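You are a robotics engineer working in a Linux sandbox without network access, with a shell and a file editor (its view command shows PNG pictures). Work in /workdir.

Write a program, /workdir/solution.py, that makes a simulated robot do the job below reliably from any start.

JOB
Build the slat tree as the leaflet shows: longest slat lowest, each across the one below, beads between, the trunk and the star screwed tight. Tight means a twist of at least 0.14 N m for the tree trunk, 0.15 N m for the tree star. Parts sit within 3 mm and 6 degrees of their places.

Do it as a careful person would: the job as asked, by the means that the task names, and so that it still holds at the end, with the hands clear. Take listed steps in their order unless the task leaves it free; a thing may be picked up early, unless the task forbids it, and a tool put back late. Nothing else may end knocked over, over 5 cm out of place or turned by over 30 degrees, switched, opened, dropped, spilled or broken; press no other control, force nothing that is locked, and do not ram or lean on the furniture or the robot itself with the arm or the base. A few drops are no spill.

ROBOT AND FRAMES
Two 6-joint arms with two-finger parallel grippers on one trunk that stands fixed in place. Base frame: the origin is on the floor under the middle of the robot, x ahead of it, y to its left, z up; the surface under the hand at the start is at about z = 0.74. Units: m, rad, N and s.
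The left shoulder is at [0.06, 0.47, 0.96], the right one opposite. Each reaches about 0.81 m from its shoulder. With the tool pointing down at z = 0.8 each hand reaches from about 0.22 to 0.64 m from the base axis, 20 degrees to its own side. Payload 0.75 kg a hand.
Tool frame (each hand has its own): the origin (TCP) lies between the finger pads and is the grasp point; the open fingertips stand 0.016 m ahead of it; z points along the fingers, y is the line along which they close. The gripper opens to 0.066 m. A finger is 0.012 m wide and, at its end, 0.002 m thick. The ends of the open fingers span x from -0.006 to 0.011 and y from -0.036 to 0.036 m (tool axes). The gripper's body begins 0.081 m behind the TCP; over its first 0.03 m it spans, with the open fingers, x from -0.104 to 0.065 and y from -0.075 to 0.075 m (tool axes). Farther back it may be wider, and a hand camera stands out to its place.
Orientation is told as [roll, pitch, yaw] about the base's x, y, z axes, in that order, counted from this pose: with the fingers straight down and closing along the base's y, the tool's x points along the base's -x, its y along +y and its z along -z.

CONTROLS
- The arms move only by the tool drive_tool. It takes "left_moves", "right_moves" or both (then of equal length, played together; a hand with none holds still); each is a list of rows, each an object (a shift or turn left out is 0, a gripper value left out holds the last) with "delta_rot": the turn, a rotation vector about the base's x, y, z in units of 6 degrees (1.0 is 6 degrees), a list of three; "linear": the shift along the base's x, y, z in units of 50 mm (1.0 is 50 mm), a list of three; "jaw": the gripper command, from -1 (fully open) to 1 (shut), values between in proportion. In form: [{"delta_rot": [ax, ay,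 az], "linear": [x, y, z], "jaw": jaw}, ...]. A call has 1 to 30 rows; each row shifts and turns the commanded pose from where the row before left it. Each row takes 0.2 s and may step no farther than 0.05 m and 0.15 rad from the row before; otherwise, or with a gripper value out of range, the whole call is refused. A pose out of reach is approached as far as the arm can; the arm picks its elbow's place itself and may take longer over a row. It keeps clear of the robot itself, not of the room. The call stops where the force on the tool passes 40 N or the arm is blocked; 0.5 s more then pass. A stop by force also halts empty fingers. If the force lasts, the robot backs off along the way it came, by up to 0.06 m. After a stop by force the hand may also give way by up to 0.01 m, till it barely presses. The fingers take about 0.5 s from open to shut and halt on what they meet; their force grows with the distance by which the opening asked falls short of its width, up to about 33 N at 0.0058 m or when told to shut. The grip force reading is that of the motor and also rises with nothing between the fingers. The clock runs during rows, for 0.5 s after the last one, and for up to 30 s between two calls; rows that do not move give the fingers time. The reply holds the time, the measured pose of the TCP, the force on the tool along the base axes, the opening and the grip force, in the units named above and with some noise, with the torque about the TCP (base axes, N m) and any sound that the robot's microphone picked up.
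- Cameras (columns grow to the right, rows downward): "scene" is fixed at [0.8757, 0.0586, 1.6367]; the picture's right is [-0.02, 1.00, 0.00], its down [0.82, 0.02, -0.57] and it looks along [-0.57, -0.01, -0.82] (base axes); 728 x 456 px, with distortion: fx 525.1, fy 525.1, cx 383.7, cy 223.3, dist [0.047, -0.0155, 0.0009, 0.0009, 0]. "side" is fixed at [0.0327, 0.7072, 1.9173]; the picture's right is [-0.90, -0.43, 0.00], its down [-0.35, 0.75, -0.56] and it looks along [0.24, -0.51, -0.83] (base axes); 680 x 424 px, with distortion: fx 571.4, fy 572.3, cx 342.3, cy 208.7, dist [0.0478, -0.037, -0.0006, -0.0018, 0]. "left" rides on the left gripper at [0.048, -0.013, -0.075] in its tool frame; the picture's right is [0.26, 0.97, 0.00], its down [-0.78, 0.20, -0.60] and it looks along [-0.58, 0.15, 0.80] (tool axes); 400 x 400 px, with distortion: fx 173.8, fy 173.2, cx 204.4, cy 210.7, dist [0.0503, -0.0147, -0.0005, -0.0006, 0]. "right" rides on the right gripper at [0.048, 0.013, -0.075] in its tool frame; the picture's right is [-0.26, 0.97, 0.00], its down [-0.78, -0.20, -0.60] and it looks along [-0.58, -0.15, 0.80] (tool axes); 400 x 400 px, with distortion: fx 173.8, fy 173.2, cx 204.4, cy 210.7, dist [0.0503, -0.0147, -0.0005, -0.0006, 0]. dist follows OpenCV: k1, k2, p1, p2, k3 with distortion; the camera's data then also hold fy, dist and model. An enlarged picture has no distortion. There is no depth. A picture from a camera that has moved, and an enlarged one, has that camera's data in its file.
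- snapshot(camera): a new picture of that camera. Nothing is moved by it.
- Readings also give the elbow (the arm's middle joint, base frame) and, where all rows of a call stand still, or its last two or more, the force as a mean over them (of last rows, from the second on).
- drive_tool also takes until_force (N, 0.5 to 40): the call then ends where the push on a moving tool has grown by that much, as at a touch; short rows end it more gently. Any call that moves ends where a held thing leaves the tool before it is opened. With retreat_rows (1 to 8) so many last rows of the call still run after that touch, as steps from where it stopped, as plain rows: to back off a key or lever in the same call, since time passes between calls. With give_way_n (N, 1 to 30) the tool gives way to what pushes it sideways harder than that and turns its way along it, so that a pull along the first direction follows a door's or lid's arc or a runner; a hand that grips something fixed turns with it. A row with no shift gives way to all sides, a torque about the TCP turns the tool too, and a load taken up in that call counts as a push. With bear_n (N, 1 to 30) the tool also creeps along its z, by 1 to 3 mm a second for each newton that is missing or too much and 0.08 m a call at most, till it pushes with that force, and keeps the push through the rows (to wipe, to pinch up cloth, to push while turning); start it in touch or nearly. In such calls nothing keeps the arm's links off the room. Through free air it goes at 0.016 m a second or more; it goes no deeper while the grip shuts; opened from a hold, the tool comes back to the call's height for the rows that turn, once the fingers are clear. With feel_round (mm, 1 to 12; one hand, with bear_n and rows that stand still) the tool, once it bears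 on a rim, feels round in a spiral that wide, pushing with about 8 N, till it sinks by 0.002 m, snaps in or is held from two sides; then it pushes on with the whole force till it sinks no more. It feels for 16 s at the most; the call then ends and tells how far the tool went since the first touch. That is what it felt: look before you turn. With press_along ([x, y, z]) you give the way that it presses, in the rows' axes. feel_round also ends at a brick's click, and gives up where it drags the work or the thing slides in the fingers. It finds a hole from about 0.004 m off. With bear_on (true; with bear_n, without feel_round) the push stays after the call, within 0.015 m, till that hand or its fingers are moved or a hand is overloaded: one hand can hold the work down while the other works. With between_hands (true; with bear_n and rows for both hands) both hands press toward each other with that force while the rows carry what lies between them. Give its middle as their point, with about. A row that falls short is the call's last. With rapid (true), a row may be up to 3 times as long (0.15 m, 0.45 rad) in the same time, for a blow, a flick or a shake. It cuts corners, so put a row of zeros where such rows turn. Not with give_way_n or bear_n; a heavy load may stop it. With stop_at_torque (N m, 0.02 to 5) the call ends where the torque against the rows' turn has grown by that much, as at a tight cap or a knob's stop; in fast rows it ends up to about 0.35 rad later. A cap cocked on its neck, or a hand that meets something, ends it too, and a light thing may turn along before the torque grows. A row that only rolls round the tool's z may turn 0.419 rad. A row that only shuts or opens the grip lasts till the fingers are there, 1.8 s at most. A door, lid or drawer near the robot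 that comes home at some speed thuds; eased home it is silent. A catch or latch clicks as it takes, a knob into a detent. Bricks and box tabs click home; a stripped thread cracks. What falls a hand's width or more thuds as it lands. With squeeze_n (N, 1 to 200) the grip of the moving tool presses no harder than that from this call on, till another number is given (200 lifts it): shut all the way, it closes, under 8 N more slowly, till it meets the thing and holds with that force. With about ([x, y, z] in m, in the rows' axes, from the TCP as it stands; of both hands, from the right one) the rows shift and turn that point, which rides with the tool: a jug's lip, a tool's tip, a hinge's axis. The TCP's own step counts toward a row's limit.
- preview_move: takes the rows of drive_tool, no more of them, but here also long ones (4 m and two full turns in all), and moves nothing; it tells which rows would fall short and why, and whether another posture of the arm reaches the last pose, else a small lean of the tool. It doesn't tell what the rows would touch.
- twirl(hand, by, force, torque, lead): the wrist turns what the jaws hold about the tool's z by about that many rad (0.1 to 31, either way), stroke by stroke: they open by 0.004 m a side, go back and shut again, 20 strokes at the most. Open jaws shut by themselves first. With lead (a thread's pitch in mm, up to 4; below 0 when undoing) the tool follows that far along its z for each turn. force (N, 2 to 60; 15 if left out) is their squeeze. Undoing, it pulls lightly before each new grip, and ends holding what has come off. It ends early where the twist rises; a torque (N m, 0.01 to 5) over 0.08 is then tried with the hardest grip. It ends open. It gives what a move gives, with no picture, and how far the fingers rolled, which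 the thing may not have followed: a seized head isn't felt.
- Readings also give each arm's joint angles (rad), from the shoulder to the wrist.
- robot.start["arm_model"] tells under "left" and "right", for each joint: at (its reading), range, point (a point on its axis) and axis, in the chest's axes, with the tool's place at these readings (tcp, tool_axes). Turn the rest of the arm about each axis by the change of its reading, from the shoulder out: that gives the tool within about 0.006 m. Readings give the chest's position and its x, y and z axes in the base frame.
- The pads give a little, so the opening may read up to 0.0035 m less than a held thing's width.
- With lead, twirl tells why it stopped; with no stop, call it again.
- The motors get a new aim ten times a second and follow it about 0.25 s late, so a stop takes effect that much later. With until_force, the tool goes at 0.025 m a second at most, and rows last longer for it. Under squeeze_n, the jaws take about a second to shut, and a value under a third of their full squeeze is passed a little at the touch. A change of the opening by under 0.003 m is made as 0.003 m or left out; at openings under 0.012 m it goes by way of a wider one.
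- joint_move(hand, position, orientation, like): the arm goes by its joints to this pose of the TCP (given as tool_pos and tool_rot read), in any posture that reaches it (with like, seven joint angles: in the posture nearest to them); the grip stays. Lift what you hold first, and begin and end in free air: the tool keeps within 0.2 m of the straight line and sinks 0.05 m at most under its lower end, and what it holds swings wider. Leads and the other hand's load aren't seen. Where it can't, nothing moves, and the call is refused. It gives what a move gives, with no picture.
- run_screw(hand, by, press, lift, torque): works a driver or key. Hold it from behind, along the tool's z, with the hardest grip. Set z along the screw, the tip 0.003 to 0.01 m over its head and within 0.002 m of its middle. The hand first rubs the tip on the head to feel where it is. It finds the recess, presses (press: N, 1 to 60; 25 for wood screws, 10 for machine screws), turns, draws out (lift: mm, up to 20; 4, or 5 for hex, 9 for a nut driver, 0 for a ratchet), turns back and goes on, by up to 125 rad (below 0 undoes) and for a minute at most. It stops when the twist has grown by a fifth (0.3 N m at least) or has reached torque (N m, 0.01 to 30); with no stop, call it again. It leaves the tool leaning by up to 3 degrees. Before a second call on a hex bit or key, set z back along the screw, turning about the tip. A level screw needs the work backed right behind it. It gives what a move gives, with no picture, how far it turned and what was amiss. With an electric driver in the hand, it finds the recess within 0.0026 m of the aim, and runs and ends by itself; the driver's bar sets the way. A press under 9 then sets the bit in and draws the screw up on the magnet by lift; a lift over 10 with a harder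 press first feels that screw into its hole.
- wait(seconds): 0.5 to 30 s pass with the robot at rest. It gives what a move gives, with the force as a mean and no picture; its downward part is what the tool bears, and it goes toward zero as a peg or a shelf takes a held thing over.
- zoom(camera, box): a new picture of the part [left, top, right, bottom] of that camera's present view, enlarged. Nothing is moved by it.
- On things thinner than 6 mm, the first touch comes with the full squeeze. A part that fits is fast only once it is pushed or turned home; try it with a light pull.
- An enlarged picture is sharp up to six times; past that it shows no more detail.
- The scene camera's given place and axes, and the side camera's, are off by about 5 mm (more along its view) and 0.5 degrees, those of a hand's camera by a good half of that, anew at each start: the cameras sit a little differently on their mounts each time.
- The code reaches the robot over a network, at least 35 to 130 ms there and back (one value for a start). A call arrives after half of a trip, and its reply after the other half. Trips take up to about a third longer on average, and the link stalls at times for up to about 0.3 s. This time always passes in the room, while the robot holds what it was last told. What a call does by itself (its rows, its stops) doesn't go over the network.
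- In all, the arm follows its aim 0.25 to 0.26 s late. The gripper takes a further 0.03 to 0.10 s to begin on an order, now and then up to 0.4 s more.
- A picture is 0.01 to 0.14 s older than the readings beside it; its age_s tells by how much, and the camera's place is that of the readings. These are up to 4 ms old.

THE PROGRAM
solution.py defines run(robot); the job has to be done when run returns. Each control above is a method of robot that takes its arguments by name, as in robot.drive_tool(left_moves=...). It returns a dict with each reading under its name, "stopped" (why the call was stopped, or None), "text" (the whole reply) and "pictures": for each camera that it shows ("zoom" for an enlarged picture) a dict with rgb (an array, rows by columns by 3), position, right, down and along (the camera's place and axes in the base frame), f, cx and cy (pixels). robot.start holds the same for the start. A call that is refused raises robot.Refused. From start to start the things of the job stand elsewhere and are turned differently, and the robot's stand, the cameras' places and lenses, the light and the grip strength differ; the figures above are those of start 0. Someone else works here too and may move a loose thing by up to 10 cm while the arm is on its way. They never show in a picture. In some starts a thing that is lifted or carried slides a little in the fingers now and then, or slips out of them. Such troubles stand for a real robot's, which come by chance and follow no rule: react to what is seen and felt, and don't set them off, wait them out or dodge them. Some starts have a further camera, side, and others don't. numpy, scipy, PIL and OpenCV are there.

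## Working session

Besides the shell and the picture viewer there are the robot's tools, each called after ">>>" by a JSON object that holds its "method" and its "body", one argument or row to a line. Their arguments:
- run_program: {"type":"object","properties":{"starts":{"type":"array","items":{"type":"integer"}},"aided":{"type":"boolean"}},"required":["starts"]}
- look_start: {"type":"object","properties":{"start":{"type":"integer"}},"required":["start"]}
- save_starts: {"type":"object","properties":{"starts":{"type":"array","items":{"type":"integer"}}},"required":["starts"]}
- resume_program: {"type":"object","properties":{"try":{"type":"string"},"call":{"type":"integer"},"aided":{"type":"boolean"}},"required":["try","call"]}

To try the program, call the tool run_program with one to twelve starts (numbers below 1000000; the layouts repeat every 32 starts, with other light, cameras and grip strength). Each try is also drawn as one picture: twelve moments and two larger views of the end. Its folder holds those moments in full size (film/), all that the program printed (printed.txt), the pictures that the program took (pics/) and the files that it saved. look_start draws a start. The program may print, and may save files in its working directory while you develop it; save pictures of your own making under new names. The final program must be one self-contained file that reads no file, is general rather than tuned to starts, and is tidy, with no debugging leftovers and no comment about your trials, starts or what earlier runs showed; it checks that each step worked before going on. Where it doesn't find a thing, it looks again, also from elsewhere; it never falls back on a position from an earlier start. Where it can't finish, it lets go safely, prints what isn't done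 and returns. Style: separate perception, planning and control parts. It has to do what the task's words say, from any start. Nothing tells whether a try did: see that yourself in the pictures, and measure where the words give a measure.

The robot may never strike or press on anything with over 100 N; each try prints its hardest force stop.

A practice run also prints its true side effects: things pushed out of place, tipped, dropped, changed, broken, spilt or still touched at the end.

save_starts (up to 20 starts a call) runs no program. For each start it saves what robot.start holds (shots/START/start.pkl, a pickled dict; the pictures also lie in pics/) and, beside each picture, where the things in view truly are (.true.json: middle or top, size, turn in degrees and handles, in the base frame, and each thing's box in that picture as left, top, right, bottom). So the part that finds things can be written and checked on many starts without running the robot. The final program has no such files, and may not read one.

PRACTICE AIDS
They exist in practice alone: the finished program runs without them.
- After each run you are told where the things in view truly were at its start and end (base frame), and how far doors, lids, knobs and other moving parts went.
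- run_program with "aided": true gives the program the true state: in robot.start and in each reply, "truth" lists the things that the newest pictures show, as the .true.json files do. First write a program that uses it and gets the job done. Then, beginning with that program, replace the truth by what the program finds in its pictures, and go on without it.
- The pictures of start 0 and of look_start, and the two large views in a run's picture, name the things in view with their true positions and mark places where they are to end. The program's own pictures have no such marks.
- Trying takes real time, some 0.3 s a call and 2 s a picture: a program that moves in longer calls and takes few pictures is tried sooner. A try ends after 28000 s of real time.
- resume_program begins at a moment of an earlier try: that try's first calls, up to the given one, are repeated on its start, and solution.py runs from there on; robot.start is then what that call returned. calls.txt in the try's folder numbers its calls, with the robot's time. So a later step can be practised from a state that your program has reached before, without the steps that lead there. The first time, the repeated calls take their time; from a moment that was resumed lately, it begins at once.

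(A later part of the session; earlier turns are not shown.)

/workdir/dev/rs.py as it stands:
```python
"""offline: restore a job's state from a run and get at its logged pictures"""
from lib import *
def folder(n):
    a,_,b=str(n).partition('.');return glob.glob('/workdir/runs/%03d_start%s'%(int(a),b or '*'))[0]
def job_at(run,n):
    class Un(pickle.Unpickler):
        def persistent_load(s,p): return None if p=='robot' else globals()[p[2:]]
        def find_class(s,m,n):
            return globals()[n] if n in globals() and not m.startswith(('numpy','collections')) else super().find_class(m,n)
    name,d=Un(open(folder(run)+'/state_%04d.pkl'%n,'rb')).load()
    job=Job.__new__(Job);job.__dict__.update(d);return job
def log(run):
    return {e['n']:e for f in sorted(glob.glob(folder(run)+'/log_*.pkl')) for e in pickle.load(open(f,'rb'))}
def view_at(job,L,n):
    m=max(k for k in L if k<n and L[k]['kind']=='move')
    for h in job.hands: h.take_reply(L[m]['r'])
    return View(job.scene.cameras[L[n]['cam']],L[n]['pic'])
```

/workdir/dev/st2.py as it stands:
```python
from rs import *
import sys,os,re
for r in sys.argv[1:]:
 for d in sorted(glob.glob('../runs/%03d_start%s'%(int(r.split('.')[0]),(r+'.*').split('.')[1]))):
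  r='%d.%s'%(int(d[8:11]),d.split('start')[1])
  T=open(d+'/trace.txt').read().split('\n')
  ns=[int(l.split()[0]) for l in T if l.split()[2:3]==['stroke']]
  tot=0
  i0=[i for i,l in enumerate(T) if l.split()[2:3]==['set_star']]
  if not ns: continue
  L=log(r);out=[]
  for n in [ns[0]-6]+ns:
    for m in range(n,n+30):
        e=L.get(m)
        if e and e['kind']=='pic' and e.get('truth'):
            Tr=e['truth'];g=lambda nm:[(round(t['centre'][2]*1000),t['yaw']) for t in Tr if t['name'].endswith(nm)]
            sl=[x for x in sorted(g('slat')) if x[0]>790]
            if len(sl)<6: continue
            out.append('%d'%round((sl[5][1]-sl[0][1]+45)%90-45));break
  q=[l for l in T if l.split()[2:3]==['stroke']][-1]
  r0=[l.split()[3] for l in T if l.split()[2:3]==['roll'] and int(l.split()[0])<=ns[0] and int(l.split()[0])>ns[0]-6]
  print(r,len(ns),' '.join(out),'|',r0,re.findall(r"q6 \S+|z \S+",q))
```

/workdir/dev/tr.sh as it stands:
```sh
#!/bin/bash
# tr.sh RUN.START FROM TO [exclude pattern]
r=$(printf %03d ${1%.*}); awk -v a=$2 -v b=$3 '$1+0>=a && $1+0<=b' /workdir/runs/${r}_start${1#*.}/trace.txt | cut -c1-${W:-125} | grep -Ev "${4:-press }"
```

>>> {"method": "run_program", "body": {
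  "starts": [217,218,219,220,221,222,223,224,225,226,227,228],
  "aided": true
}}

```text
start 217: the program ran to its end; ended at 1698 s after 1047 calls; force stops 0; side effects: none; picture: runs/043_start217/film.png
truly, at the start (base frame, m): cast stone base middle [0.357, 0.017, 0.758], turned 178.0 degrees; tree slat middle [0.46, 0.211, 0.745], turned -95.0 degrees; barrel bead middle [0.351, -0.159, 0.747], turned 111.0 degrees; tree slat middle [0.646, 0.143, 0.745], turned -87.0 degrees; barrel bead middle [0.402, -0.108, 0.747], turned 167.0 degrees; tree slat middle [0.346, 0.182, 0.745], turned -106.0 degrees; barrel bead middle [0.365, -0.215, 0.747], turned -177.0 degrees; tree slat middle [0.582, 0.21, 0.745], turned -101.0 degrees; barrel bead middle [0.439, -0.164, 0.747], turned -153.0 degrees; tree slat middle [0.406, 0.211, 0.745], turned -89.0 degrees; barrel bead middle [0.444, -0.277, 0.747], turned -179.0 degrees; tree slat middle [0.518, 0.084, 0.745], turned -87.0 degrees; tree trunk middle [0.61, -0.041, 0.838], turned 176.0 degrees; tree star middle [0.605, -0.121, 0.781], turned -94.0 degrees; trunk holder middle [0.607, -0.081, 0.748], turned -94.0 degrees; ring quarter middle [0.376, -0.435, 0.749], turned -92.0 degrees
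truly, at the end (base frame, m): cast stone base middle [0.335, -0.056, 0.758], turned 165.0 degrees; tree slat middle [0.334, -0.056, 0.805], turned 140.0 degrees; barrel bead middle [0.335, -0.056, 0.818], turned 103.0 degrees; tree slat middle [0.335, -0.056, 0.831], turned -131.0 degrees; barrel bead middle [0.336, -0.056, 0.921], turned 155.0 degrees; tree slat middle [0.335, -0.056, 0.856], turned 136.0 degrees; barrel bead middle [0.335, -0.056, 0.844], turned -148.0 degrees; tree slat middle [0.336, -0.056, 0.882], turned -133.0 degrees; barrel bead middle [0.335, -0.056, 0.869], turned -123.0 degrees; tree slat middle [0.335, -0.056, 0.908], turned 137.0 degrees; barrel bead middle [0.335, -0.056, 0.895], turned -152.0 degrees; tree slat middle [0.336, -0.056, 0.934], turned -132.0 degrees; tree trunk middle [0.335, -0.056, 0.858], turned 151.0 degrees; tree star middle [0.335, -0.056, 0.973], turned -21.0 degrees; ring quarter middle [0.376, -0.435, 0.749], turned -92.0 degrees; ring quarter middle [0.481, -0.436, 0.749], turned -88.0 degrees
The tree is built.
calls 1047 sim 1694 real 2648 cpu 169

start 218: the program ran to its end; ended at 1795 s after 1139 calls; force stops 0; side effects: none; picture: runs/043_start218/film.png
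truly, at the start (base frame, m): cast stone base middle [0.373, 0.022, 0.758], turned 112.0 degrees; tree slat middle [0.476, 0.195, 0.745], turned -92.0 degrees; barrel bead middle [0.495, -0.087, 0.747], turned 174.0 degrees; tree slat middle [0.644, 0.182, 0.745], turned -91.0 degrees; barrel bead middle [0.523, -0.209, 0.747], turned -178.0 degrees; tree slat middle [0.348, 0.213, 0.745], turned -95.0 degrees; barrel bead middle [0.454, -0.164, 0.747], turned 170.0 degrees; tree slat middle [0.573, 0.236, 0.745], turned -86.0 degrees; barrel bead middle [0.455, -0.268, 0.747], turned 176.0 degrees; tree slat middle [0.419, 0.152, 0.745], turned -109.0 degrees; barrel bead middle [0.413, -0.246, 0.747], turned 172.0 degrees; tree slat middle [0.568, 0.099, 0.745], turned -111.0 degrees; tree trunk middle [0.578, -0.035, 0.838], turned -168.0 degrees; tree star middle [0.595, -0.113, 0.781], turned -78.0 degrees; trunk holder middle [0.587, -0.074, 0.748], turned -78.0 degrees
truly, at the end (base frame, m): cast stone base middle [0.358, -0.057, 0.758], turned 91.0 degrees; tree slat middle [0.357, -0.057, 0.805], turned -126.0 degrees; barrel bead middle [0.358, -0.058, 0.818], turned 179.0 degrees; tree slat middle [0.357, -0.058, 0.831], turned -38.0 degrees; barrel bead middle [0.358, -0.057, 0.895], turned -153.0 degrees; tree slat middle [0.358, -0.058, 0.856], turned 53.0 degrees; barrel bead middle [0.358, -0.057, 0.844], turned 164.0 degrees; tree slat middle [0.358, -0.057, 0.882], turned -38.0 degrees; barrel bead middle [0.358, -0.057, 0.921], turned -166.0 degrees; tree slat middle [0.358, -0.057, 0.908], turned 52.0 degrees; barrel bead middle [0.358, -0.057, 0.869], turned -170.0 degrees; tree slat middle [0.358, -0.057, 0.934], turned -37.0 degrees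; tree trunk middle [0.358, -0.057, 0.858], turned -111.0 degrees; tree star middle [0.358, -0.057, 0.973], turned -50.0 degrees; ring quarter middle [0.376, -0.435, 0.749], turned -92.0 degrees
To put the trunk on the base: the trunk does not go over its pin
The tree is built.
calls 1139 sim 1790 real 2862 cpu 193

start 219: the program ran to its end; ended at 1814 s after 1097 calls; force stops 0; side effects: none; picture: runs/043_start219/film.png
truly, at the start (base frame, m): cast stone base middle [0.352, 0.049, 0.758], turned -179.0 degrees; tree slat middle [0.473, 0.31, 0.745], turned -95.0 degrees; barrel bead middle [0.412, -0.059, 0.747], turned 123.0 degrees; tree slat middle [0.639, 0.216, 0.745], turned -96.0 degrees; barrel bead middle [0.482, 0.03, 0.747], turned -177.0 degrees; tree slat middle [0.366, 0.337, 0.745], turned -90.0 degrees; barrel bead middle [0.342, -0.086, 0.747], turned -152.0 degrees; tree slat middle [0.536, 0.168, 0.745], turned -98.0 degrees; barrel bead middle [0.474, -0.1, 0.747], turned 116.0 degrees; tree slat middle [0.412, 0.254, 0.745], turned -93.0 degrees; barrel bead middle [0.46, -0.208, 0.747], turned -178.0 degrees; tree slat middle [0.549, 0.335, 0.745], turned -80.0 degrees; tree trunk middle [0.618, -0.068, 0.838], turned 151.0 degrees; tree star middle [0.579, -0.138, 0.781], turned -119.0 degrees; ring quarter middle [0.376, -0.335, 0.749], turned -92.0 degrees; trunk holder middle [0.599, -0.103, 0.748], turned -119.0 degrees
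truly, at the end (base frame, m): cast stone base middle [0.337, -0.056, 0.758], turned 166.0 degrees; tree slat middle [0.337, -0.055, 0.805], turned 139.0 degrees; barrel bead middle [0.337, -0.055, 0.921], turned 107.0 degrees; tree slat middle [0.337, -0.056, 0.831], turned -133.0 degrees; barrel bead middle [0.337, -0.055, 0.844], turned 162.0 degrees; tree slat middle [0.337, -0.055, 0.856], turned 138.0 degrees; barrel bead middle [0.337, -0.055, 0.895], turned -151.0 degrees; tree slat middle [0.337, -0.055, 0.882], turned -131.0 degrees; barrel bead middle [0.337, -0.056, 0.818], turned 140.0 degrees; tree slat middle [0.337, -0.055, 0.908], turned 137.0 degrees; barrel bead middle [0.337, -0.055, 0.869], turned -150.0 degrees; tree slat middle [0.338, -0.055, 0.934], turned -134.0 degrees; tree trunk middle [0.337, -0.056, 0.858], turned -167.0 degrees; tree star middle [0.337, -0.056, 0.973], turned -34.0 degrees; ring quarter middle [0.376, -0.336, 0.749], turned -91.0 degrees; ring quarter middle [0.481, -0.335, 0.749], turned -88.0 degrees
To thread bead 3: the bead is not where it was
The tree is built.
calls 1097 sim 1811 real 2750 cpu 172

start 220: the program ran to its end; ended at 1297 s after 831 calls; force stops 0; side effects: none; picture: runs/043_start220/film.png
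truly, at the start (base frame, m): cast stone base middle [0.399, -0.025, 0.758], turned -31.0 degrees; tree slat middle [0.412, 0.169, 0.745], turned -86.0 degrees; barrel bead middle [0.435, -0.173, 0.747], turned 180.0 degrees; tree slat middle [0.582, 0.07, 0.745], turned -90.0 degrees; barrel bead middle [0.305, -0.187, 0.747], turned 179.0 degrees; tree slat middle [0.282, 0.046, 0.745], turned -95.0 degrees; barrel bead middle [0.347, -0.23, 0.747], turned 148.0 degrees; tree slat middle [0.528, 0.121, 0.745], turned -101.0 degrees; barrel bead middle [0.425, -0.308, 0.747], turned -168.0 degrees; tree slat middle [0.36, 0.167, 0.745], turned -85.0 degrees; barrel bead middle [0.287, -0.334, 0.747], turned -19.0 degrees; tree slat middle [0.475, 0.143, 0.745], turned -96.0 degrees; tree trunk middle [0.495, -0.207, 0.838], turned 178.0 degrees; tree star middle [0.491, -0.287, 0.781], turned -92.0 degrees; trunk holder middle [0.493, -0.247, 0.748], turned -92.0 degrees
truly, at the end (base frame, m): cast stone base middle [0.348, -0.048, 0.758], turned -35.0 degrees; tree slat middle [0.349, -0.048, 0.805], turned 144.0 degrees; barrel bead middle [0.348, -0.048, 0.844], turned -143.0 degrees; tree slat middle [0.348, -0.047, 0.831], turned -125.0 degrees; barrel bead middle [0.349, -0.047, 0.818], turned 142.0 degrees; tree slat middle [0.348, -0.048, 0.856], turned -36.0 degrees; barrel bead middle [0.348, -0.048, 0.869], turned 174.0 degrees; tree slat middle [0.348, -0.048, 0.882], turned -125.0 degrees; barrel bead middle [0.348, -0.048, 0.895], turned -95.0 degrees; tree slat middle [0.348, -0.048, 0.908], turned 144.0 degrees; barrel bead middle [0.348, -0.048, 0.921], turned 82.0 degrees; tree slat middle [0.348, -0.048, 0.934], turned -124.0 degrees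; tree trunk middle [0.348, -0.048, 0.858], turned -15.0 degrees; tree star middle [0.348, -0.048, 0.973], turned -7.0 degrees; ring quarter middle [0.326, -0.485, 0.749], turned -92.0 degrees; trunk holder middle [0.492, -0.248, 0.748], turned -93.0 degrees
The tree is built.
calls 831 sim 1294 real 2068 cpu 125

start 221: the program ran to its end; ended at 1802 s after 1099 calls; force stops 0; side effects: none; picture: runs/043_start221/film.png
truly, at the start (base frame, m): cast stone base middle [0.438, 0.048, 0.758], turned 113.0 degrees; tree slat middle [0.405, 0.229, 0.745], turned -92.0 degrees; barrel bead middle [0.461, -0.084, 0.747], turned -48.0 degrees; tree slat middle [0.589, 0.28, 0.745], turned -90.0 degrees; barrel bead middle [0.313, -0.107, 0.747], turned -179.0 degrees; tree slat middle [0.295, 0.158, 0.745], turned -109.0 degrees; barrel bead middle [0.354, -0.125, 0.747], turned 164.0 degrees; tree slat middle [0.597, 0.12, 0.745], turned -90.0 degrees; barrel bead middle [0.363, -0.205, 0.747], turned -179.0 degrees; tree slat middle [0.359, 0.281, 0.745], turned -93.0 degrees; barrel bead middle [0.283, -0.153, 0.747], turned 83.0 degrees; tree slat middle [0.473, 0.316, 0.745], turned -52.0 degrees; tree trunk middle [0.539, -0.088, 0.838], turned -157.0 degrees; tree star middle [0.57, -0.162, 0.781], turned -67.0 degrees; trunk holder middle [0.555, -0.125, 0.748], turned -67.0 degrees; ring quarter middle [0.326, -0.385, 0.749], turned -92.0 degrees
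truly, at the end (base frame, m): cast stone base middle [0.321, -0.036, 0.758], turned 83.0 degrees; tree slat middle [0.32, -0.036, 0.805], turned -138.0 degrees; barrel bead middle [0.32, -0.036, 0.869], turned -24.0 degrees; tree slat middle [0.32, -0.036, 0.831], turned -46.0 degrees; barrel bead middle [0.32, -0.036, 0.921], turned 144.0 degrees; tree slat middle [0.32, -0.036, 0.856], turned -137.0 degrees; barrel bead middle [0.32, -0.036, 0.818], turned 108.0 degrees; tree slat middle [0.32, -0.036, 0.882], turned -47.0 degrees; barrel bead middle [0.32, -0.036, 0.895], turned 175.0 degrees; tree slat middle [0.32, -0.036, 0.908], turned 43.0 degrees; barrel bead middle [0.32, -0.036, 0.844], turned 71.0 degrees; tree slat middle [0.32, -0.036, 0.934], turned 134.0 degrees; tree trunk middle [0.321, -0.036, 0.858], turned -149.0 degrees; tree star middle [0.321, -0.036, 0.973], turned 103.0 degrees; ring quarter middle [0.326, -0.385, 0.749], turned -92.0 degrees; ring quarter middle [0.431, -0.385, 0.749], turned -88.0 degrees
To thread slat 2: the slat is not where it was
The tree is built.
calls 1099 sim 1798 real 3188 cpu 212

start 222: the program ran to its end; ended at 1603 s after 1032 calls; force stops 0; side effects: none; picture: runs/043_start222/film.png
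truly, at the start (base frame, m): cast stone base middle [0.373, -0.107, 0.758], turned 61.0 degrees; tree slat middle [0.359, 0.145, 0.745], turned -87.0 degrees; barrel bead middle [0.231, -0.136, 0.747], turned 36.0 degrees; tree slat middle [0.546, 0.086, 0.745], turned -82.0 degrees; barrel bead middle [0.474, -0.138, 0.747], turned -162.0 degrees; tree slat middle [0.242, 0.152, 0.745], turned 112.0 degrees; barrel bead middle [0.272, -0.148, 0.747], turned 180.0 degrees; tree slat middle [0.471, 0.189, 0.745], turned -95.0 degrees; barrel bead middle [0.36, -0.217, 0.747], turned -159.0 degrees; tree slat middle [0.308, 0.188, 0.745], turned -90.0 degrees; barrel bead middle [0.296, -0.356, 0.747], turned -178.0 degrees; tree slat middle [0.405, 0.177, 0.745], turned -91.0 degrees; tree trunk middle [0.483, -0.267, 0.838], turned 178.0 degrees; tree star middle [0.48, -0.347, 0.781], turned -92.0 degrees; trunk holder middle [0.482, -0.307, 0.748], turned -92.0 degrees; ring quarter middle [0.381, -0.485, 0.749], turned -88.0 degrees
truly, at the end (base frame, m): cast stone base middle [0.336, -0.045, 0.758], turned 67.0 degrees; tree slat middle [0.335, -0.044, 0.805], turned 135.0 degrees; barrel bead middle [0.336, -0.044, 0.844], turned 13.0 degrees; tree slat middle [0.336, -0.044, 0.831], turned -135.0 degrees; barrel bead middle [0.336, -0.044, 0.869], turned -160.0 degrees; tree slat middle [0.336, -0.044, 0.857], turned 135.0 degrees; barrel bead middle [0.336, -0.045, 0.818], turned -150.0 degrees; tree slat middle [0.336, -0.044, 0.882], turned -134.0 degrees; barrel bead middle [0.336, -0.044, 0.895], turned -152.0 degrees; tree slat middle [0.336, -0.045, 0.908], turned 136.0 degrees; barrel bead middle [0.336, -0.045, 0.921], turned -64.0 degrees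; tree slat middle [0.336, -0.045, 0.934], turned -133.0 degrees; tree trunk middle [0.336, -0.045, 0.858], turned -40.0 degrees; tree star middle [0.336, -0.045, 0.973], turned -16.0 degrees; ring quarter middle [0.276, -0.485, 0.749], turned -92.0 degrees; trunk holder middle [0.481, -0.307, 0.748], turned -93.0 degrees
The tree is built.
calls 1032 sim 1601 real 2677 cpu 173

start 223: the program ran to its end; ended at 1978 s after 1184 calls; force stops 2, the hardest at 40 N; side effects: none; picture: runs/043_start223/film.png
truly, at the start (base frame, m): cast stone base middle [0.565, 0.026, 0.758], turned -152.0 degrees; tree slat middle [0.519, 0.272, 0.745], turned -84.0 degrees; barrel bead middle [0.41, 0.034, 0.747], turned 159.0 degrees; tree slat middle [0.696, 0.228, 0.745], turned -76.0 degrees; barrel bead middle [0.533, -0.142, 0.747], turned 177.0 degrees; tree slat middle [0.383, 0.23, 0.745], turned -87.0 degrees; barrel bead middle [0.507, -0.092, 0.747], turned -171.0 degrees; tree slat middle [0.621, 0.273, 0.745], turned -92.0 degrees; barrel bead middle [0.517, -0.231, 0.747], turned -146.0 degrees; tree slat middle [0.459, 0.247, 0.745], turned -92.0 degrees; barrel bead middle [0.474, -0.24, 0.747], turned 178.0 degrees; tree slat middle [0.575, 0.282, 0.745], turned -94.0 degrees; tree trunk middle [0.642, -0.115, 0.838], turned 179.0 degrees; tree star middle [0.641, -0.195, 0.781], turned -91.0 degrees; ring quarter middle [0.426, -0.385, 0.749], turned -92.0 degrees; trunk holder middle [0.642, -0.155, 0.748], turned -91.0 degrees
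truly, at the end (base frame, m): cast stone base middle [0.378, -0.103, 0.758], turned 171.0 degrees; tree slat middle [0.377, -0.103, 0.805], turned -142.0 degrees; barrel bead middle [0.377, -0.103, 0.818], turned 168.0 degrees; tree slat middle [0.377, -0.103, 0.831], turned -54.0 degrees; barrel bead middle [0.377, -0.102, 0.843], turned 142.0 degrees; tree slat middle [0.377, -0.103, 0.856], turned 38.0 degrees; barrel bead middle [0.377, -0.103, 0.921], turned 168.0 degrees; tree slat middle [0.377, -0.103, 0.882], turned -51.0 degrees; barrel bead middle [0.377, -0.103, 0.895], turned -150.0 degrees; tree slat middle [0.377, -0.103, 0.908], turned 36.0 degrees; barrel bead middle [0.377, -0.103, 0.869], turned 158.0 degrees; tree slat middle [0.377, -0.102, 0.934], turned -53.0 degrees; tree trunk middle [0.378, -0.103, 0.858], turned 114.0 degrees; tree star middle [0.378, -0.103, 0.973], turned 107.0 degrees; ring quarter middle [0.426, -0.385, 0.749], turned -92.0 degrees
To set the base within reach: the left hand was stopped: stopped in row 6 (left hand): the force on the tool passed its limit at 40 N (the readings are from after the stop); the commanded pose is now the measured one
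To set the base within reach: the left hand was stopped: stopped in row 2 (left hand): the force on the tool passed its limit at 40 N (the readings are from after the stop); the commanded pose is now the measured one
To screw the trunk tight: the fingertips are not on the base
The tree is built.
calls 1184 sim 1975 real 3061 cpu 206

start 224: the program ran to its end; ended at 1476 s after 920 calls; force stops 0; side effects: none; picture: runs/043_start224/film.png
truly, at the start (base frame, m): cast stone base middle [0.321, 0.051, 0.758], turned -18.0 degrees; tree slat middle [0.409, 0.259, 0.745], turned -92.0 degrees; barrel bead middle [0.447, 0.049, 0.747], turned 112.0 degrees; tree slat middle [0.596, 0.254, 0.745], turned -97.0 degrees; barrel bead middle [0.337, -0.078, 0.747], turned 45.0 degrees; tree slat middle [0.293, 0.213, 0.745], turned -88.0 degrees; barrel bead middle [0.305, -0.151, 0.747], turned 150.0 degrees; tree slat middle [0.53, 0.166, 0.745], turned -81.0 degrees; barrel bead middle [0.438, -0.248, 0.747], turned -175.0 degrees; tree slat middle [0.358, 0.183, 0.745], turned -94.0 degrees; barrel bead middle [0.396, -0.268, 0.747], turned -148.0 degrees; tree slat middle [0.47, 0.27, 0.745], turned -71.0 degrees; tree trunk middle [0.513, -0.091, 0.838], turned 170.0 degrees; tree star middle [0.5, -0.17, 0.781], turned -100.0 degrees; trunk holder middle [0.507, -0.131, 0.748], turned -100.0 degrees; ring quarter middle [0.326, -0.385, 0.749], turned -92.0 degrees
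truly, at the end (base frame, m): cast stone base middle [0.338, -0.039, 0.758], turned -35.0 degrees; tree slat middle [0.338, -0.038, 0.805], turned 142.0 degrees; barrel bead middle [0.338, -0.038, 0.844], turned 106.0 degrees; tree slat middle [0.338, -0.038, 0.831], turned -127.0 degrees; barrel bead middle [0.338, -0.039, 0.921], turned 132.0 degrees; tree slat middle [0.338, -0.039, 0.857], turned 143.0 degrees; barrel bead middle [0.338, -0.038, 0.818], turned 136.0 degrees; tree slat middle [0.338, -0.038, 0.882], turned -127.0 degrees; barrel bead middle [0.338, -0.038, 0.869], turned -161.0 degrees; tree slat middle [0.338, -0.039, 0.908], turned 142.0 degrees; barrel bead middle [0.338, -0.039, 0.895], turned -138.0 degrees; tree slat middle [0.338, -0.039, 0.934], turned 54.0 degrees; tree trunk middle [0.338, -0.039, 0.858], turned -175.0 degrees; tree star middle [0.338, -0.039, 0.973], turned -18.0 degrees; ring quarter middle [0.326, -0.385, 0.749], turned -92.0 degrees; ring quarter middle [0.431, -0.385, 0.749], turned -88.0 degrees
The tree is built.
calls 920 sim 1473 real 2389 cpu 160

start 225: the program ran to its end; ended at 1832 s after 1152 calls; force stops 0; side effects: none; picture: runs/043_start225/film.png
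truly, at the start (base frame, m): cast stone base middle [0.48, -0.001, 0.758], turned -13.0 degrees; tree slat middle [0.366, 0.242, 0.745], turned -88.0 degrees; barrel bead middle [0.322, -0.066, 0.747], turned -98.0 degrees; tree slat middle [0.535, 0.253, 0.745], turned -98.0 degrees; barrel bead middle [0.389, -0.077, 0.747], turned 170.0 degrees; tree slat middle [0.258, 0.13, 0.745], turned -90.0 degrees; barrel bead middle [0.428, -0.242, 0.747], turned -169.0 degrees; tree slat middle [0.466, 0.243, 0.745], turned -88.0 degrees; barrel bead middle [0.333, -0.128, 0.747], turned -171.0 degrees; tree slat middle [0.289, 0.292, 0.745], turned -61.0 degrees; barrel bead middle [0.353, -0.2, 0.747], turned -115.0 degrees; tree slat middle [0.413, 0.223, 0.745], turned -98.0 degrees; tree trunk middle [0.501, -0.161, 0.838], turned -175.0 degrees; tree star middle [0.507, -0.241, 0.781], turned -85.0 degrees; trunk holder middle [0.504, -0.201, 0.748], turned -85.0 degrees; leaflet middle [0.675, -0.003, 0.873], turned -90.0 degrees
truly, at the end (base frame, m): cast stone base middle [0.318, -0.032, 0.758], turned -32.0 degrees; tree slat middle [0.318, -0.031, 0.805], turned 144.0 degrees; barrel bead middle [0.318, -0.031, 0.895], turned -97.0 degrees; tree slat middle [0.318, -0.031, 0.831], turned 56.0 degrees; barrel bead middle [0.318, -0.031, 0.921], turned 134.0 degrees; tree slat middle [0.318, -0.031, 0.856], turned 145.0 degrees; barrel bead middle [0.318, -0.031, 0.869], turned -138.0 degrees; tree slat middle [0.318, -0.031, 0.882], turned 53.0 degrees; barrel bead middle [0.318, -0.031, 0.818], turned -170.0 degrees; tree slat middle [0.318, -0.031, 0.908], turned 142.0 degrees; barrel bead middle [0.317, -0.031, 0.844], turned -107.0 degrees;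 tree slat middle [0.318, -0.031, 0.934], turned 55.0 degrees; tree trunk middle [0.318, -0.032, 0.858], turned -159.0 degrees; tree star middle [0.318, -0.032, 0.973], turned -32.0 degrees; ring quarter middle [0.276, -0.385, 0.749], turned -92.0 degrees; ring quarter middle [0.381, -0.385, 0.749], turned -88.0 degrees
The tree is built.
calls 1152 sim 1829 real 3051 cpu 222

start 226: the program ran to its end; ended at 1729 s after 1103 calls; force stops 1, the hardest at 40 N; side effects: none; picture: runs/043_start226/film.png
truly, at the start (base frame, m): cast stone base middle [0.414, -0.03, 0.758], turned -77.0 degrees; tree slat middle [0.31, 0.209, 0.745], turned -91.0 degrees; barrel bead middle [0.221, -0.105, 0.747], turned 161.0 degrees; tree slat middle [0.51, 0.198, 0.745], turned -87.0 degrees; barrel bead middle [0.274, -0.142, 0.747], turned -155.0 degrees; tree slat middle [0.19, 0.157, 0.745], turned -92.0 degrees; barrel bead middle [0.373, -0.269, 0.747], turned 34.0 degrees; tree slat middle [0.421, 0.24, 0.745], turned -96.0 degrees; barrel bead middle [0.33, -0.148, 0.747], turned -151.0 degrees; tree slat middle [0.238, 0.198, 0.745], turned -85.0 degrees; barrel bead middle [0.242, -0.227, 0.747], turned -97.0 degrees; tree slat middle [0.398, 0.106, 0.745], turned -120.0 degrees; tree trunk middle [0.446, -0.194, 0.838], turned -160.0 degrees; tree star middle [0.474, -0.269, 0.781], turned -70.0 degrees; trunk holder middle [0.46, -0.232, 0.748], turned -70.0 degrees; ring quarter middle [0.331, -0.435, 0.749], turned -88.0 degrees
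truly, at the end (base frame, m): cast stone base middle [0.333, -0.046, 0.758], turned -71.0 degrees; tree slat middle [0.332, -0.047, 0.805], turned 137.0 degrees; barrel bead middle [0.333, -0.046, 0.921], turned -159.0 degrees; tree slat middle [0.332, -0.047, 0.831], turned -134.0 degrees; barrel bead middle [0.332, -0.047, 0.844], turned 153.0 degrees; tree slat middle [0.333, -0.047, 0.857], turned 135.0 degrees; barrel bead middle [0.332, -0.046, 0.895], turned 46.0 degrees; tree slat middle [0.332, -0.047, 0.882], turned 45.0 degrees; barrel bead middle [0.333, -0.047, 0.818], turned 138.0 degrees; tree slat middle [0.332, -0.046, 0.908], turned 136.0 degrees; barrel bead middle [0.332, -0.047, 0.869], turned -172.0 degrees; tree slat middle [0.333, -0.046, 0.934], turned -136.0 degrees; tree trunk middle [0.333, -0.046, 0.858], turned -3.0 degrees; tree star middle [0.333, -0.046, 0.973], turned -34.0 degrees; ring quarter middle [0.226, -0.435, 0.749], turned -92.0 degrees; ring quarter middle [0.331, -0.435, 0.749], turned -88.0 degrees
To set the base within reach: the bead is not where it was
To thread slat 3: the left hand was stopped: stopped in row 7 (left hand): the force on the tool passed its limit at 40 N (the readings are from after the stop); the commanded pose is now the measured one
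The tree is built.
calls 1103 sim 1726 real 2817 cpu 232

start 227: the program ran to its end; ended at 1681 s after 1093 calls; force stops 0; side effects: none; picture: runs/043_start227/film.png
truly, at the start (base frame, m): cast stone base middle [0.437, 0.06, 0.758], turned -148.0 degrees; tree slat middle [0.413, 0.256, 0.745], turned -92.0 degrees; barrel bead middle [0.407, -0.038, 0.747], turned -168.0 degrees; tree slat middle [0.595, 0.14, 0.745], turned -104.0 degrees; barrel bead middle [0.291, -0.062, 0.747], turned 147.0 degrees; tree slat middle [0.277, 0.2, 0.745], turned -100.0 degrees; barrel bead middle [0.467, -0.058, 0.747], turned 175.0 degrees; tree slat middle [0.53, 0.25, 0.745], turned -91.0 degrees; barrel bead middle [0.426, -0.112, 0.747], turned 146.0 degrees; tree slat middle [0.339, 0.256, 0.745], turned -87.0 degrees; barrel bead middle [0.46, -0.241, 0.747], turned -53.0 degrees; tree slat middle [0.472, 0.248, 0.745], turned -59.0 degrees; tree trunk middle [0.556, -0.157, 0.838], turned 178.0 degrees; tree star middle [0.553, -0.237, 0.781], turned -92.0 degrees; trunk holder middle [0.554, -0.197, 0.748], turned -92.0 degrees
truly, at the end (base frame, m): cast stone base middle [0.336, -0.07, 0.758], turned -172.0 degrees; tree slat middle [0.337, -0.07, 0.805], turned 139.0 degrees; barrel bead middle [0.337, -0.07, 0.895], turned 168.0 degrees; tree slat middle [0.337, -0.07, 0.831], turned -130.0 degrees; barrel bead middle [0.337, -0.07, 0.921], turned 101.0 degrees; tree slat middle [0.337, -0.07, 0.856], turned 140.0 degrees; barrel bead middle [0.337, -0.07, 0.844], turned 166.0 degrees; tree slat middle [0.337, -0.07, 0.882], turned -130.0 degrees; barrel bead middle [0.337, -0.07, 0.818], turned -130.0 degrees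; tree slat middle [0.337, -0.07, 0.908], turned 139.0 degrees; barrel bead middle [0.337, -0.07, 0.869], turned -7.0 degrees; tree slat middle [0.337, -0.07, 0.934], turned 47.0 degrees; tree trunk middle [0.336, -0.07, 0.858], turned -160.0 degrees; tree star middle [0.336, -0.07, 0.973], turned -23.0 degrees; ring quarter middle [0.326, -0.385, 0.749], turned -92.0 degrees; ring quarter middle [0.431, -0.385, 0.749], turned -88.0 degrees
To set the base within reach: the base slipped out of the left hand
To screw the trunk tight: the fingertips are not on the base
To screw the star tight: the fingertips are not on the base
The tree is built.
calls 1093 sim 1678 real 2678 cpu 181

start 228: the program ran to its end; ended at 1763 s after 1120 calls; force stops 0; side effects: none; picture: runs/043_start228/film.png
truly, at the start (base frame, m): cast stone base middle [0.308, -0.024, 0.758], turned -102.0 degrees; tree slat middle [0.408, 0.215, 0.745], turned -88.0 degrees; barrel bead middle [0.398, -0.036, 0.747], turned 55.0 degrees; tree slat middle [0.575, 0.282, 0.745], turned -88.0 degrees; barrel bead middle [0.443, -0.066, 0.747], turned 44.0 degrees; tree slat middle [0.285, 0.181, 0.745], turned -94.0 degrees; barrel bead middle [0.428, -0.111, 0.747], turned 146.0 degrees; tree slat middle [0.532, 0.273, 0.745], turned -91.0 degrees; barrel bead middle [0.395, -0.223, 0.747], turned -170.0 degrees; tree slat middle [0.337, 0.202, 0.745], turned -91.0 degrees; barrel bead middle [0.408, -0.164, 0.747], turned -161.0 degrees; tree slat middle [0.453, 0.259, 0.745], turned -91.0 degrees; tree trunk middle [0.519, -0.098, 0.838], turned -157.0 degrees; tree star middle [0.55, -0.171, 0.781], turned -67.0 degrees; trunk holder middle [0.534, -0.134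, 0.748], turned -67.0 degrees; ring quarter middle [0.326, -0.385, 0.749], turned -92.0 degrees
truly, at the end (base frame, m): cast stone base middle [0.345, -0.037, 0.758], turned -107.0 degrees; tree slat middle [0.344, -0.037, 0.805], turned 134.0 degrees; barrel bead middle [0.345, -0.037, 0.895], turned -12.0 degrees; tree slat middle [0.345, -0.038, 0.831], turned -137.0 degrees; barrel bead middle [0.345, -0.037, 0.921], turned 42.0 degrees; tree slat middle [0.345, -0.038, 0.857], turned 132.0 degrees; barrel bead middle [0.345, -0.038, 0.818], turned 134.0 degrees; tree slat middle [0.345, -0.037, 0.882], turned -137.0 degrees; barrel bead middle [0.345, -0.038, 0.869], turned -175.0 degrees; tree slat middle [0.345, -0.037, 0.908], turned 130.0 degrees; barrel bead middle [0.345, -0.037, 0.844], turned -167.0 degrees; tree slat middle [0.346, -0.037, 0.934], turned 42.0 degrees; tree trunk middle [0.345, -0.037, 0.858], turned -136.0 degrees; tree star middle [0.345, -0.037, 0.973], turned -26.0 degrees; ring quarter middle [0.326, -0.385, 0.749], turned -92.0 degrees; ring quarter middle [0.431, -0.385, 0.749], turned -88.0 degrees
To set the base within reach: the base was out of reach
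The tree is built.
calls 1120 sim 1759 real 2819 cpu 205
```

```bash
cd /workdir/dev; python st2.py 43; for s in 217 218 219 220 221 222 223 224 225 226 227 228; do echo -n "$s: "; awk '/ set_star/{f=1} f && /measure_slats|TEST|  square |stroke/' ../runs/043_start$s/trace.txt | awk '{ if($3=="measure_slats") printf "%s ",$NF; else if($3=="TEST") printf "[%s %s %s] ",$4,$5,$6; else if($3=="stroke") printf "| "; else printf "SQ "}'; echo; done
```

```text
43.217 8 1 1 2 2 2 2 2 2 -2 | ['4.85'] ["q6 1.43',", "z 174.8')"]
43.218 8 1 1 1 2 2 2 2 0 -1 | ['4.90'] ["q6 1.91',", "z 174.6')"]
43.219 8 3 2 2 2 2 2 2 0 -3 | ['4.93'] ["q6 1.57',", "z 174.4')"]
43.220 8 1 2 2 2 2 2 3 3 2 | ['4.95'] ["q6 1.10',", "z 174.6')"]
43.221 8 3 3 3 7 1 2 2 1 2 | ['4.83'] ["q6 2.45',", "z 175.1')"]
43.222 8 1 2 2 1 1 1 3 3 2 | ['4.91'] ["q6 1.29',", "z 174.5')"]
43.223 9 2 2 2 2 3 4 3 3 1 -1 | ['4.85'] ["q6 2.10',", "z 174.3')"]
43.224 8 3 3 4 3 4 4 4 4 2 | ['5.00'] ["q6 1.24',", "z 175.7')"]
43.225 8 0 0 1 0 0 0 0 0 1 | ['4.89'] ["q6 1.58',", "z 175.1')"]
43.226 8 2 3 2 2 1 1 1 2 -3 | ['4.92'] ["q6 1.59',", "z 174.7')"]
43.227 8 3 3 2 3 3 2 3 3 -2 | ['4.90'] ["q6 1.42',", "z 174.8')"]
43.228 8 1 1 1 1 1 1 1 2 -2 | ['4.97'] ["q6 1.41',", "z 174.7')"]
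217: | -0.1/1.0 | -0.1/0.8 | -0.1/0.8 | -0.1/0.9 | 0.1/1.0 | 0.1/1.0 | [mis-set 7 -1] 5.8/6.7 SQ 5.8/6.6 1.8/2.6 [restored  ] -3.6/-1.9 SQ -4.6/-2.0 -3.2/-0.5 -3.4/-0.0 | -2.5/0.7 
218: | -1.2/0.4 | 0.7/2.0 | 1.5/2.6 | 1.3/2.4 | 1.3/2.6 | [mis-set 6 1] -4.2/-3.0 SQ -5.0/-4.1 -2.7/-1.9 [restored  ] 3.2/4.3 SQ 3.0/3.9 -1.1/-0.3 0.2/1.1 | -0.6/0.4 | -0.8/1.2 
219: | 0.3/0.8 | -0.5/-0.0 | -0.8/-0.4 | -1.6/-1.3 | 1.4/1.8 | [mis-set 6 -1] 6.8/7.2 SQ 5.8/5.9 0.6/1.0 [restored  ] -4.9/-4.4 SQ -5.3/-5.1 -1.7/-1.3 -2.1/-1.7 | -2.0/-1.7 | -2.3/-1.0 
220: | 0.4/0.8 | 0.7/2.1 | 1.0/1.8 | 0.6/1.1 | -0.0/0.4 | 1.3/1.4 | 1.2/1.4 | 1.6/2.5 
221: | 3.2/1.7 SQ 1.9/-0.2 1.9/0.1 | 1.9/0.3 | 6.0/4.0 SQ 5.8/4.1 0.5/-1.1 0.5/-1.2 | 0.4/-1.2 | 0.2/-1.3 | 0.5/-0.9 | [mis-set 7 -1] 5.9/4.4 SQ 5.6/3.8 0.8/-0.7 [restored  ] -4.1/-5.7 SQ -5.3/-7.2 2.2/0.6 3.0/1.4 | 1.3/0.3 
222: | -0.6/-2.2 | -0.4/-2.4 | 0.1/-1.3 | 0.3/-1.4 | [mis-set 5 1] -5.5/-6.3 SQ -4.8/-6.5 0.1/-1.5 [restored  ] 6.0/4.6 SQ 6.6/4.8 1.0/-0.6 1.2/0.2 | 1.8/0.6 | 1.6/0.1 | 2.3/1.2 
223: | -0.1/-0.2 | -0.1/-0.1 | 1.3/1.1 | 1.2/1.1 | [mis-set 5 1] -4.5/-4.6 SQ -2.5/-3.7 -0.6/-1.0 [restored  ] 5.7/5.1 SQ 6.5/5.5 0.5/0.0 1.1/0.7 | 0.7/0.7 | 0.8/0.7 | -0.6/0.3 | -1.1/0.7 
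224: | 1.5/0.8 | 1.6/1.6 | 1.4/1.0 | 0.9/0.5 | 1.6/0.4 | 1.7/0.9 | 1.3/0.9 | 1.6/2.0 
225: | -0.5/1.1 | -0.3/1.4 | -0.7/1.0 | -0.3/1.4 | -0.5/1.2 | -0.5/1.2 | [mis-set 7 1] -6.9/-5.2 SQ -8.0/-6.2 -2.4/-0.6 [restored  ] 3.2/5.1 SQ 3.2/5.0 1.0/2.7 1.6/3.6 SQ 0.5/2.2 2.4/4.3 SQ 0.5/2.3 2.2/4.2 SQ 0.6/2.4 2.0/4.0 | 0.5/3.0 
226: | 1.5/2.6 | 1.7/2.9 | 2.2/3.4 SQ 1.2/2.4 0.5/1.5 1.3/2.5 | 0.1/1.1 | 0.2/1.2 | 1.7/2.7 | [mis-set 7 -1] 8.3/9.1 SQ 7.5/8.8 1.6/2.6 [restored  ] -3.0/-1.7 | -2.5/-0.8 
227: | 0.7/0.5 | 0.5/0.6 | 0.7/0.7 | -0.5/-0.4 | -0.1/0.1 | -0.6/-0.5 | [mis-set 7 -1] 5.7/5.4 SQ 5.5/4.8 3.5/3.0 [restored  ] -2.0/-2.4 | -2.6/-2.2 
228: | -1.6/-0.1 | -1.4/-0.1 | -1.2/0.2 | -2.0/-1.0 | -1.7/-0.6 | -1.4/0.1 | [mis-set 7 -1] 3.4/4.9 SQ 2.5/5.3 0.8/3.7 [restored  ] -5.3/-1.9 SQ -5.5/-2.5 -3.4/-0.4 -4.2/-0.7 SQ -3.8/-0.9 -2.7/0.3 -2.8/0.5 | -2.4/1.4 
```

```bash
cd /workdir; grep -n "SETBACK\|!!" runs/043_start223/trace.txt runs/043_start226/trace.txt runs/043_start218/trace.txt runs/043_start227/trace.txt | cut -c1-190 | grep -v "torque grew"
```

```text
runs/043_start223/trace.txt:31:  45    82    !! stopped in row 6 (left hand): the force on the tool passed its limit at 40 N (the readings are from after the stop); the commanded pose is now
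runs/043_start223/trace.txt:32:  45    82    SETBACK the left hand was stopped: stopped in row 6 (left hand): the force on the tool passed its limit at 40 N (the readings are from after the 
runs/043_start223/trace.txt:76: 112   183    !! stopped in row 2 (left hand): the force on the tool passed its limit at 40 N (the readings are from after the stop); the commanded pose is now
runs/043_start223/trace.txt:77: 112   183    SETBACK the left hand was stopped: stopped in row 2 (left hand): the force on the tool passed its limit at 40 N (the readings are from after the 
runs/043_start223/trace.txt:190: 258   415   SETBACK the fingertips are not on the base
runs/043_start226/trace.txt:26:  33    71    SETBACK the bead is not where it was
runs/043_start226/trace.txt:408: 519   825    !! stopped in row 7 (left hand): the force on the tool passed its limit at 40 N (the readings are from after the stop); the commanded pose is no
runs/043_start226/trace.txt:409: 519   825    SETBACK the left hand was stopped: stopped in row 7 (left hand): the force on the tool passed its limit at 40 N (the readings are from after the
runs/043_start218/trace.txt:103: 159   226    SETBACK the trunk does not go over its pin
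runs/043_start227/trace.txt:58:  99   158    !! stopped in row 6 (left hand): the held thing left the tool; the commanded pose is now the measured one []
runs/043_start227/trace.txt:59:  99   158    SETBACK the base slipped out of the left hand
runs/043_start227/trace.txt:170: 228   348   SETBACK the fingertips are not on the base
runs/043_start227/trace.txt:864: 975  1489   SETBACK the fingertips are not on the base
```

```bash
cd /workdir; W=170 bash dev/tr.sh 43.223 25 135 "press |\. s[ci]z? "; echo; W=170 bash dev/tr.sh 43.226 500 540 "\. s[ci]z? "
```

```text
  25    50   . ri 8.8mm 0.5deg ho9 ba9 sl9? sl9? sl9? sl9? sl9? be9 be9 be9 be9 0.3s
  27    54   . ri 2.3mm 0.3deg ba9 sl9? be9 0.1s
  28    57   = holder(3,4) base(3,4) slat90(3,2) slat140(3,2) slat65(3,2) slat190(3,2) slat115(3,2) slat165(3,2) bead(3,4) bead(3,4) bead(3,4) bead(3,4) star(3,4) trunk(3
  28    57  place_base
  29    61   pick G(left base lean35 off0 c0.31)
  32    68    . le 3.9mm 0.7deg ho9 ba9 be9 be9 be9 0.2s
  33    68    . lez 0.8mm 0.1deg ho9 ba9 0.1s
  35    71    . le 0.3mm 0.1deg ho9 ba9 be9 be9 be9 0.2s
  39    77    holds (True, 0.0069)
  41    79    . le 0.3mm 0.1deg ho7 ba9 be9 be9 be9 0.2s
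  42    79    . lez 0.0mm 0.0deg ba9 0.1s
  42    79    = ('gap 6.9', 'in hand', '[-0.5 -0.1  1.5]', '[ 0.  -2.3  0. ]')
  42    79   set_down left
  45    82    !! stopped in row 6 (left hand): the force on the tool passed its limit at 40 N (the readings are from after the stop); the commanded pose is now the measur
  45    82    SETBACK the left hand was stopped: stopped in row 6 (left hand): the force on the tool passed its limit at 40 N (the readings are from after the stop); the 
  45    82  recover 1
  45    82   put_aside left
  47    89   look_again
  55    95    = holder(3,4) base(3,4) slat90(3,2) slat140(3,2) slat65(3,2) slat190(3,2) slat115(3,2) slat165(3,2) bead(3,4) bead(3,4) bead(3,4) bead(3,4) star(3,4) trunk(
  55    95  place_base
  55    95   put_aside left
  55    95    set_down left
  59   106     . le 0.7mm 0.2deg ho8 ba9 sl9 be9 be9 tr8 0.2s
  68   120     . le 0.5mm 0.1deg ho9 ba9 sl9 be9 be9 TR5 0.4s
  69   124   pick G(right bead lean15 off0 c0.13)
  72   128    . ri 0.9mm 0.2deg ho9 ba9 sl9 be9 be9 st7 0.2s
  74   131    . ri 0.6mm 0.1deg ho9 ba9 sl9 be9 be9 0.2s
  79   139    holds (True, 0.0198)
  81   141    . ri 0.1mm 0.1deg ho9 be8 be9 ST5 0.3s
  82   141    . riz 0.0mm 0.0deg be9 0.1s
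  82   141    = ('gap 19.8', 'in hand', '[-0.1 -0.1 -1.4]', '[ 0.2 -0.8 -0.1]')
  82   141   put_aside right
  82   141    set_down right
  87   149     . ri 1.1mm 0.0deg ho9 be6 be9 st7 tr9 be9 0.2s
  95   161     . ri 0.4mm 0.1deg ho9 be9 be9 st9 tr8 be9 0.5s
  96   166   pick G(left base lean25 off0 c0.22)
  99   169    . le 0.7mm 0.2deg ba9 sl9 be9 be9 be9 0.2s
 100   169    . lez 0.3mm 0.0deg ba9 0.1s
 102   172    . le 0.3mm 0.0deg ba9 sl9 be9 0.2s
 106   178    holds (True, 0.0069)
 108   180    . le 0.3mm 0.1deg ba9 sl9 be9 be9 0.2s
 109   180    . lez 0.0mm 0.0deg ba9 0.1s
 109   180    = ('gap 6.9', 'in hand', '[-0.7 -0.3  0.6]', '[ 0.4 -0.2 -0.1]')
 109   180   set_down left
 112   183    !! stopped in row 2 (left hand): the force on the tool passed its limit at 40 N (the readings are from after the stop); the commanded pose is now the measur
 112   183    SETBACK the left hand was stopped: stopped in row 2 (left hand): the force on the tool passed its limit at 40 N (the readings are from after the stop); the 
 112   183  recover 2
 112   183   put_aside left
 112   183    set_down left
 116   189     . le 0.1mm 0.0deg ba9 sl9 be9 be9 0.2s
 126   205     . le 0.2mm 0.1deg ba9 sl9 be9 be9 0.2s
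 126   205   look_again
 134   215    = holder(3,4) base(3,4) slat90(3,3) slat140(3,3) slat65(3,2) slat190(3,3) slat115(3,2) slat165(3,3) bead(3,4) bead(3,4) bead(3,4) bead(3,4) star(3,4) trunk(
 134   215  place_base
 135   222   pick G(left base lean25 off0 c0.52)

 503   795     . le 0.2mm 0.1deg ho9 sl8 sl9 sl9 sl9? 0.3s
 504   799   draw G(left slat140 lean-43 off0 c0.00)
 507   803    . le 0.0mm 0.0deg sl8 0.1s
 509   806    . le 0.2mm 0.1deg sl8 0.1s
 513   813    press left [-0. -0. -6.] lag [ 0.9 -0.4 -2.1] z 762.3
 514   814    press left [-0.  -0.  -3.9] lag [ 0.3 -0.5 -5.1] z 761.4
 515   816    press left [15.  0.  0.] lag [12.5  0.5 -4.6] z 760.9
 516   819    press left [15.  0.  0.] lag [13.1  2.7 -4.5] z 760.8
 517   821    press left [15.  0.  0.] lag [ 9.9  2.4 -5.6] z 762.0
 518   824    press left [15.  0.  0.] lag [10.8  3.6 -5.3] z 761.6
 519   825    !! stopped in row 7 (left hand): the force on the tool passed its limit at 40 N (the readings are from after the stop); the commanded pose is now the measur
 519   825    SETBACK the left hand was stopped: stopped in row 7 (left hand): the force on the tool passed its limit at 40 N (the readings are from after the stop); the 
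 519   825  recover 1
 520   828   look_again
 522   835    locate_tree
 524   835    inspect_top
 533   835    = holder(3,4) base(3,4) slat115(3,3) slat65(3,3) slat190(3,4) slat90(3,4) bead(3,4) bead(3,4) bead(3,4) star(3,3) trunk(3,4) slat165(3,3) bead(3,3) bead(3,2
 533   835  add_layer
 534   849   pick G(left slat140 lean25 off0 c1.79)
 537   856    . le 0.6mm 0.1deg sl9 sl9 0.1s
 539   858    . le 0.3mm 0.0deg sl7? sl9 0.1s
```

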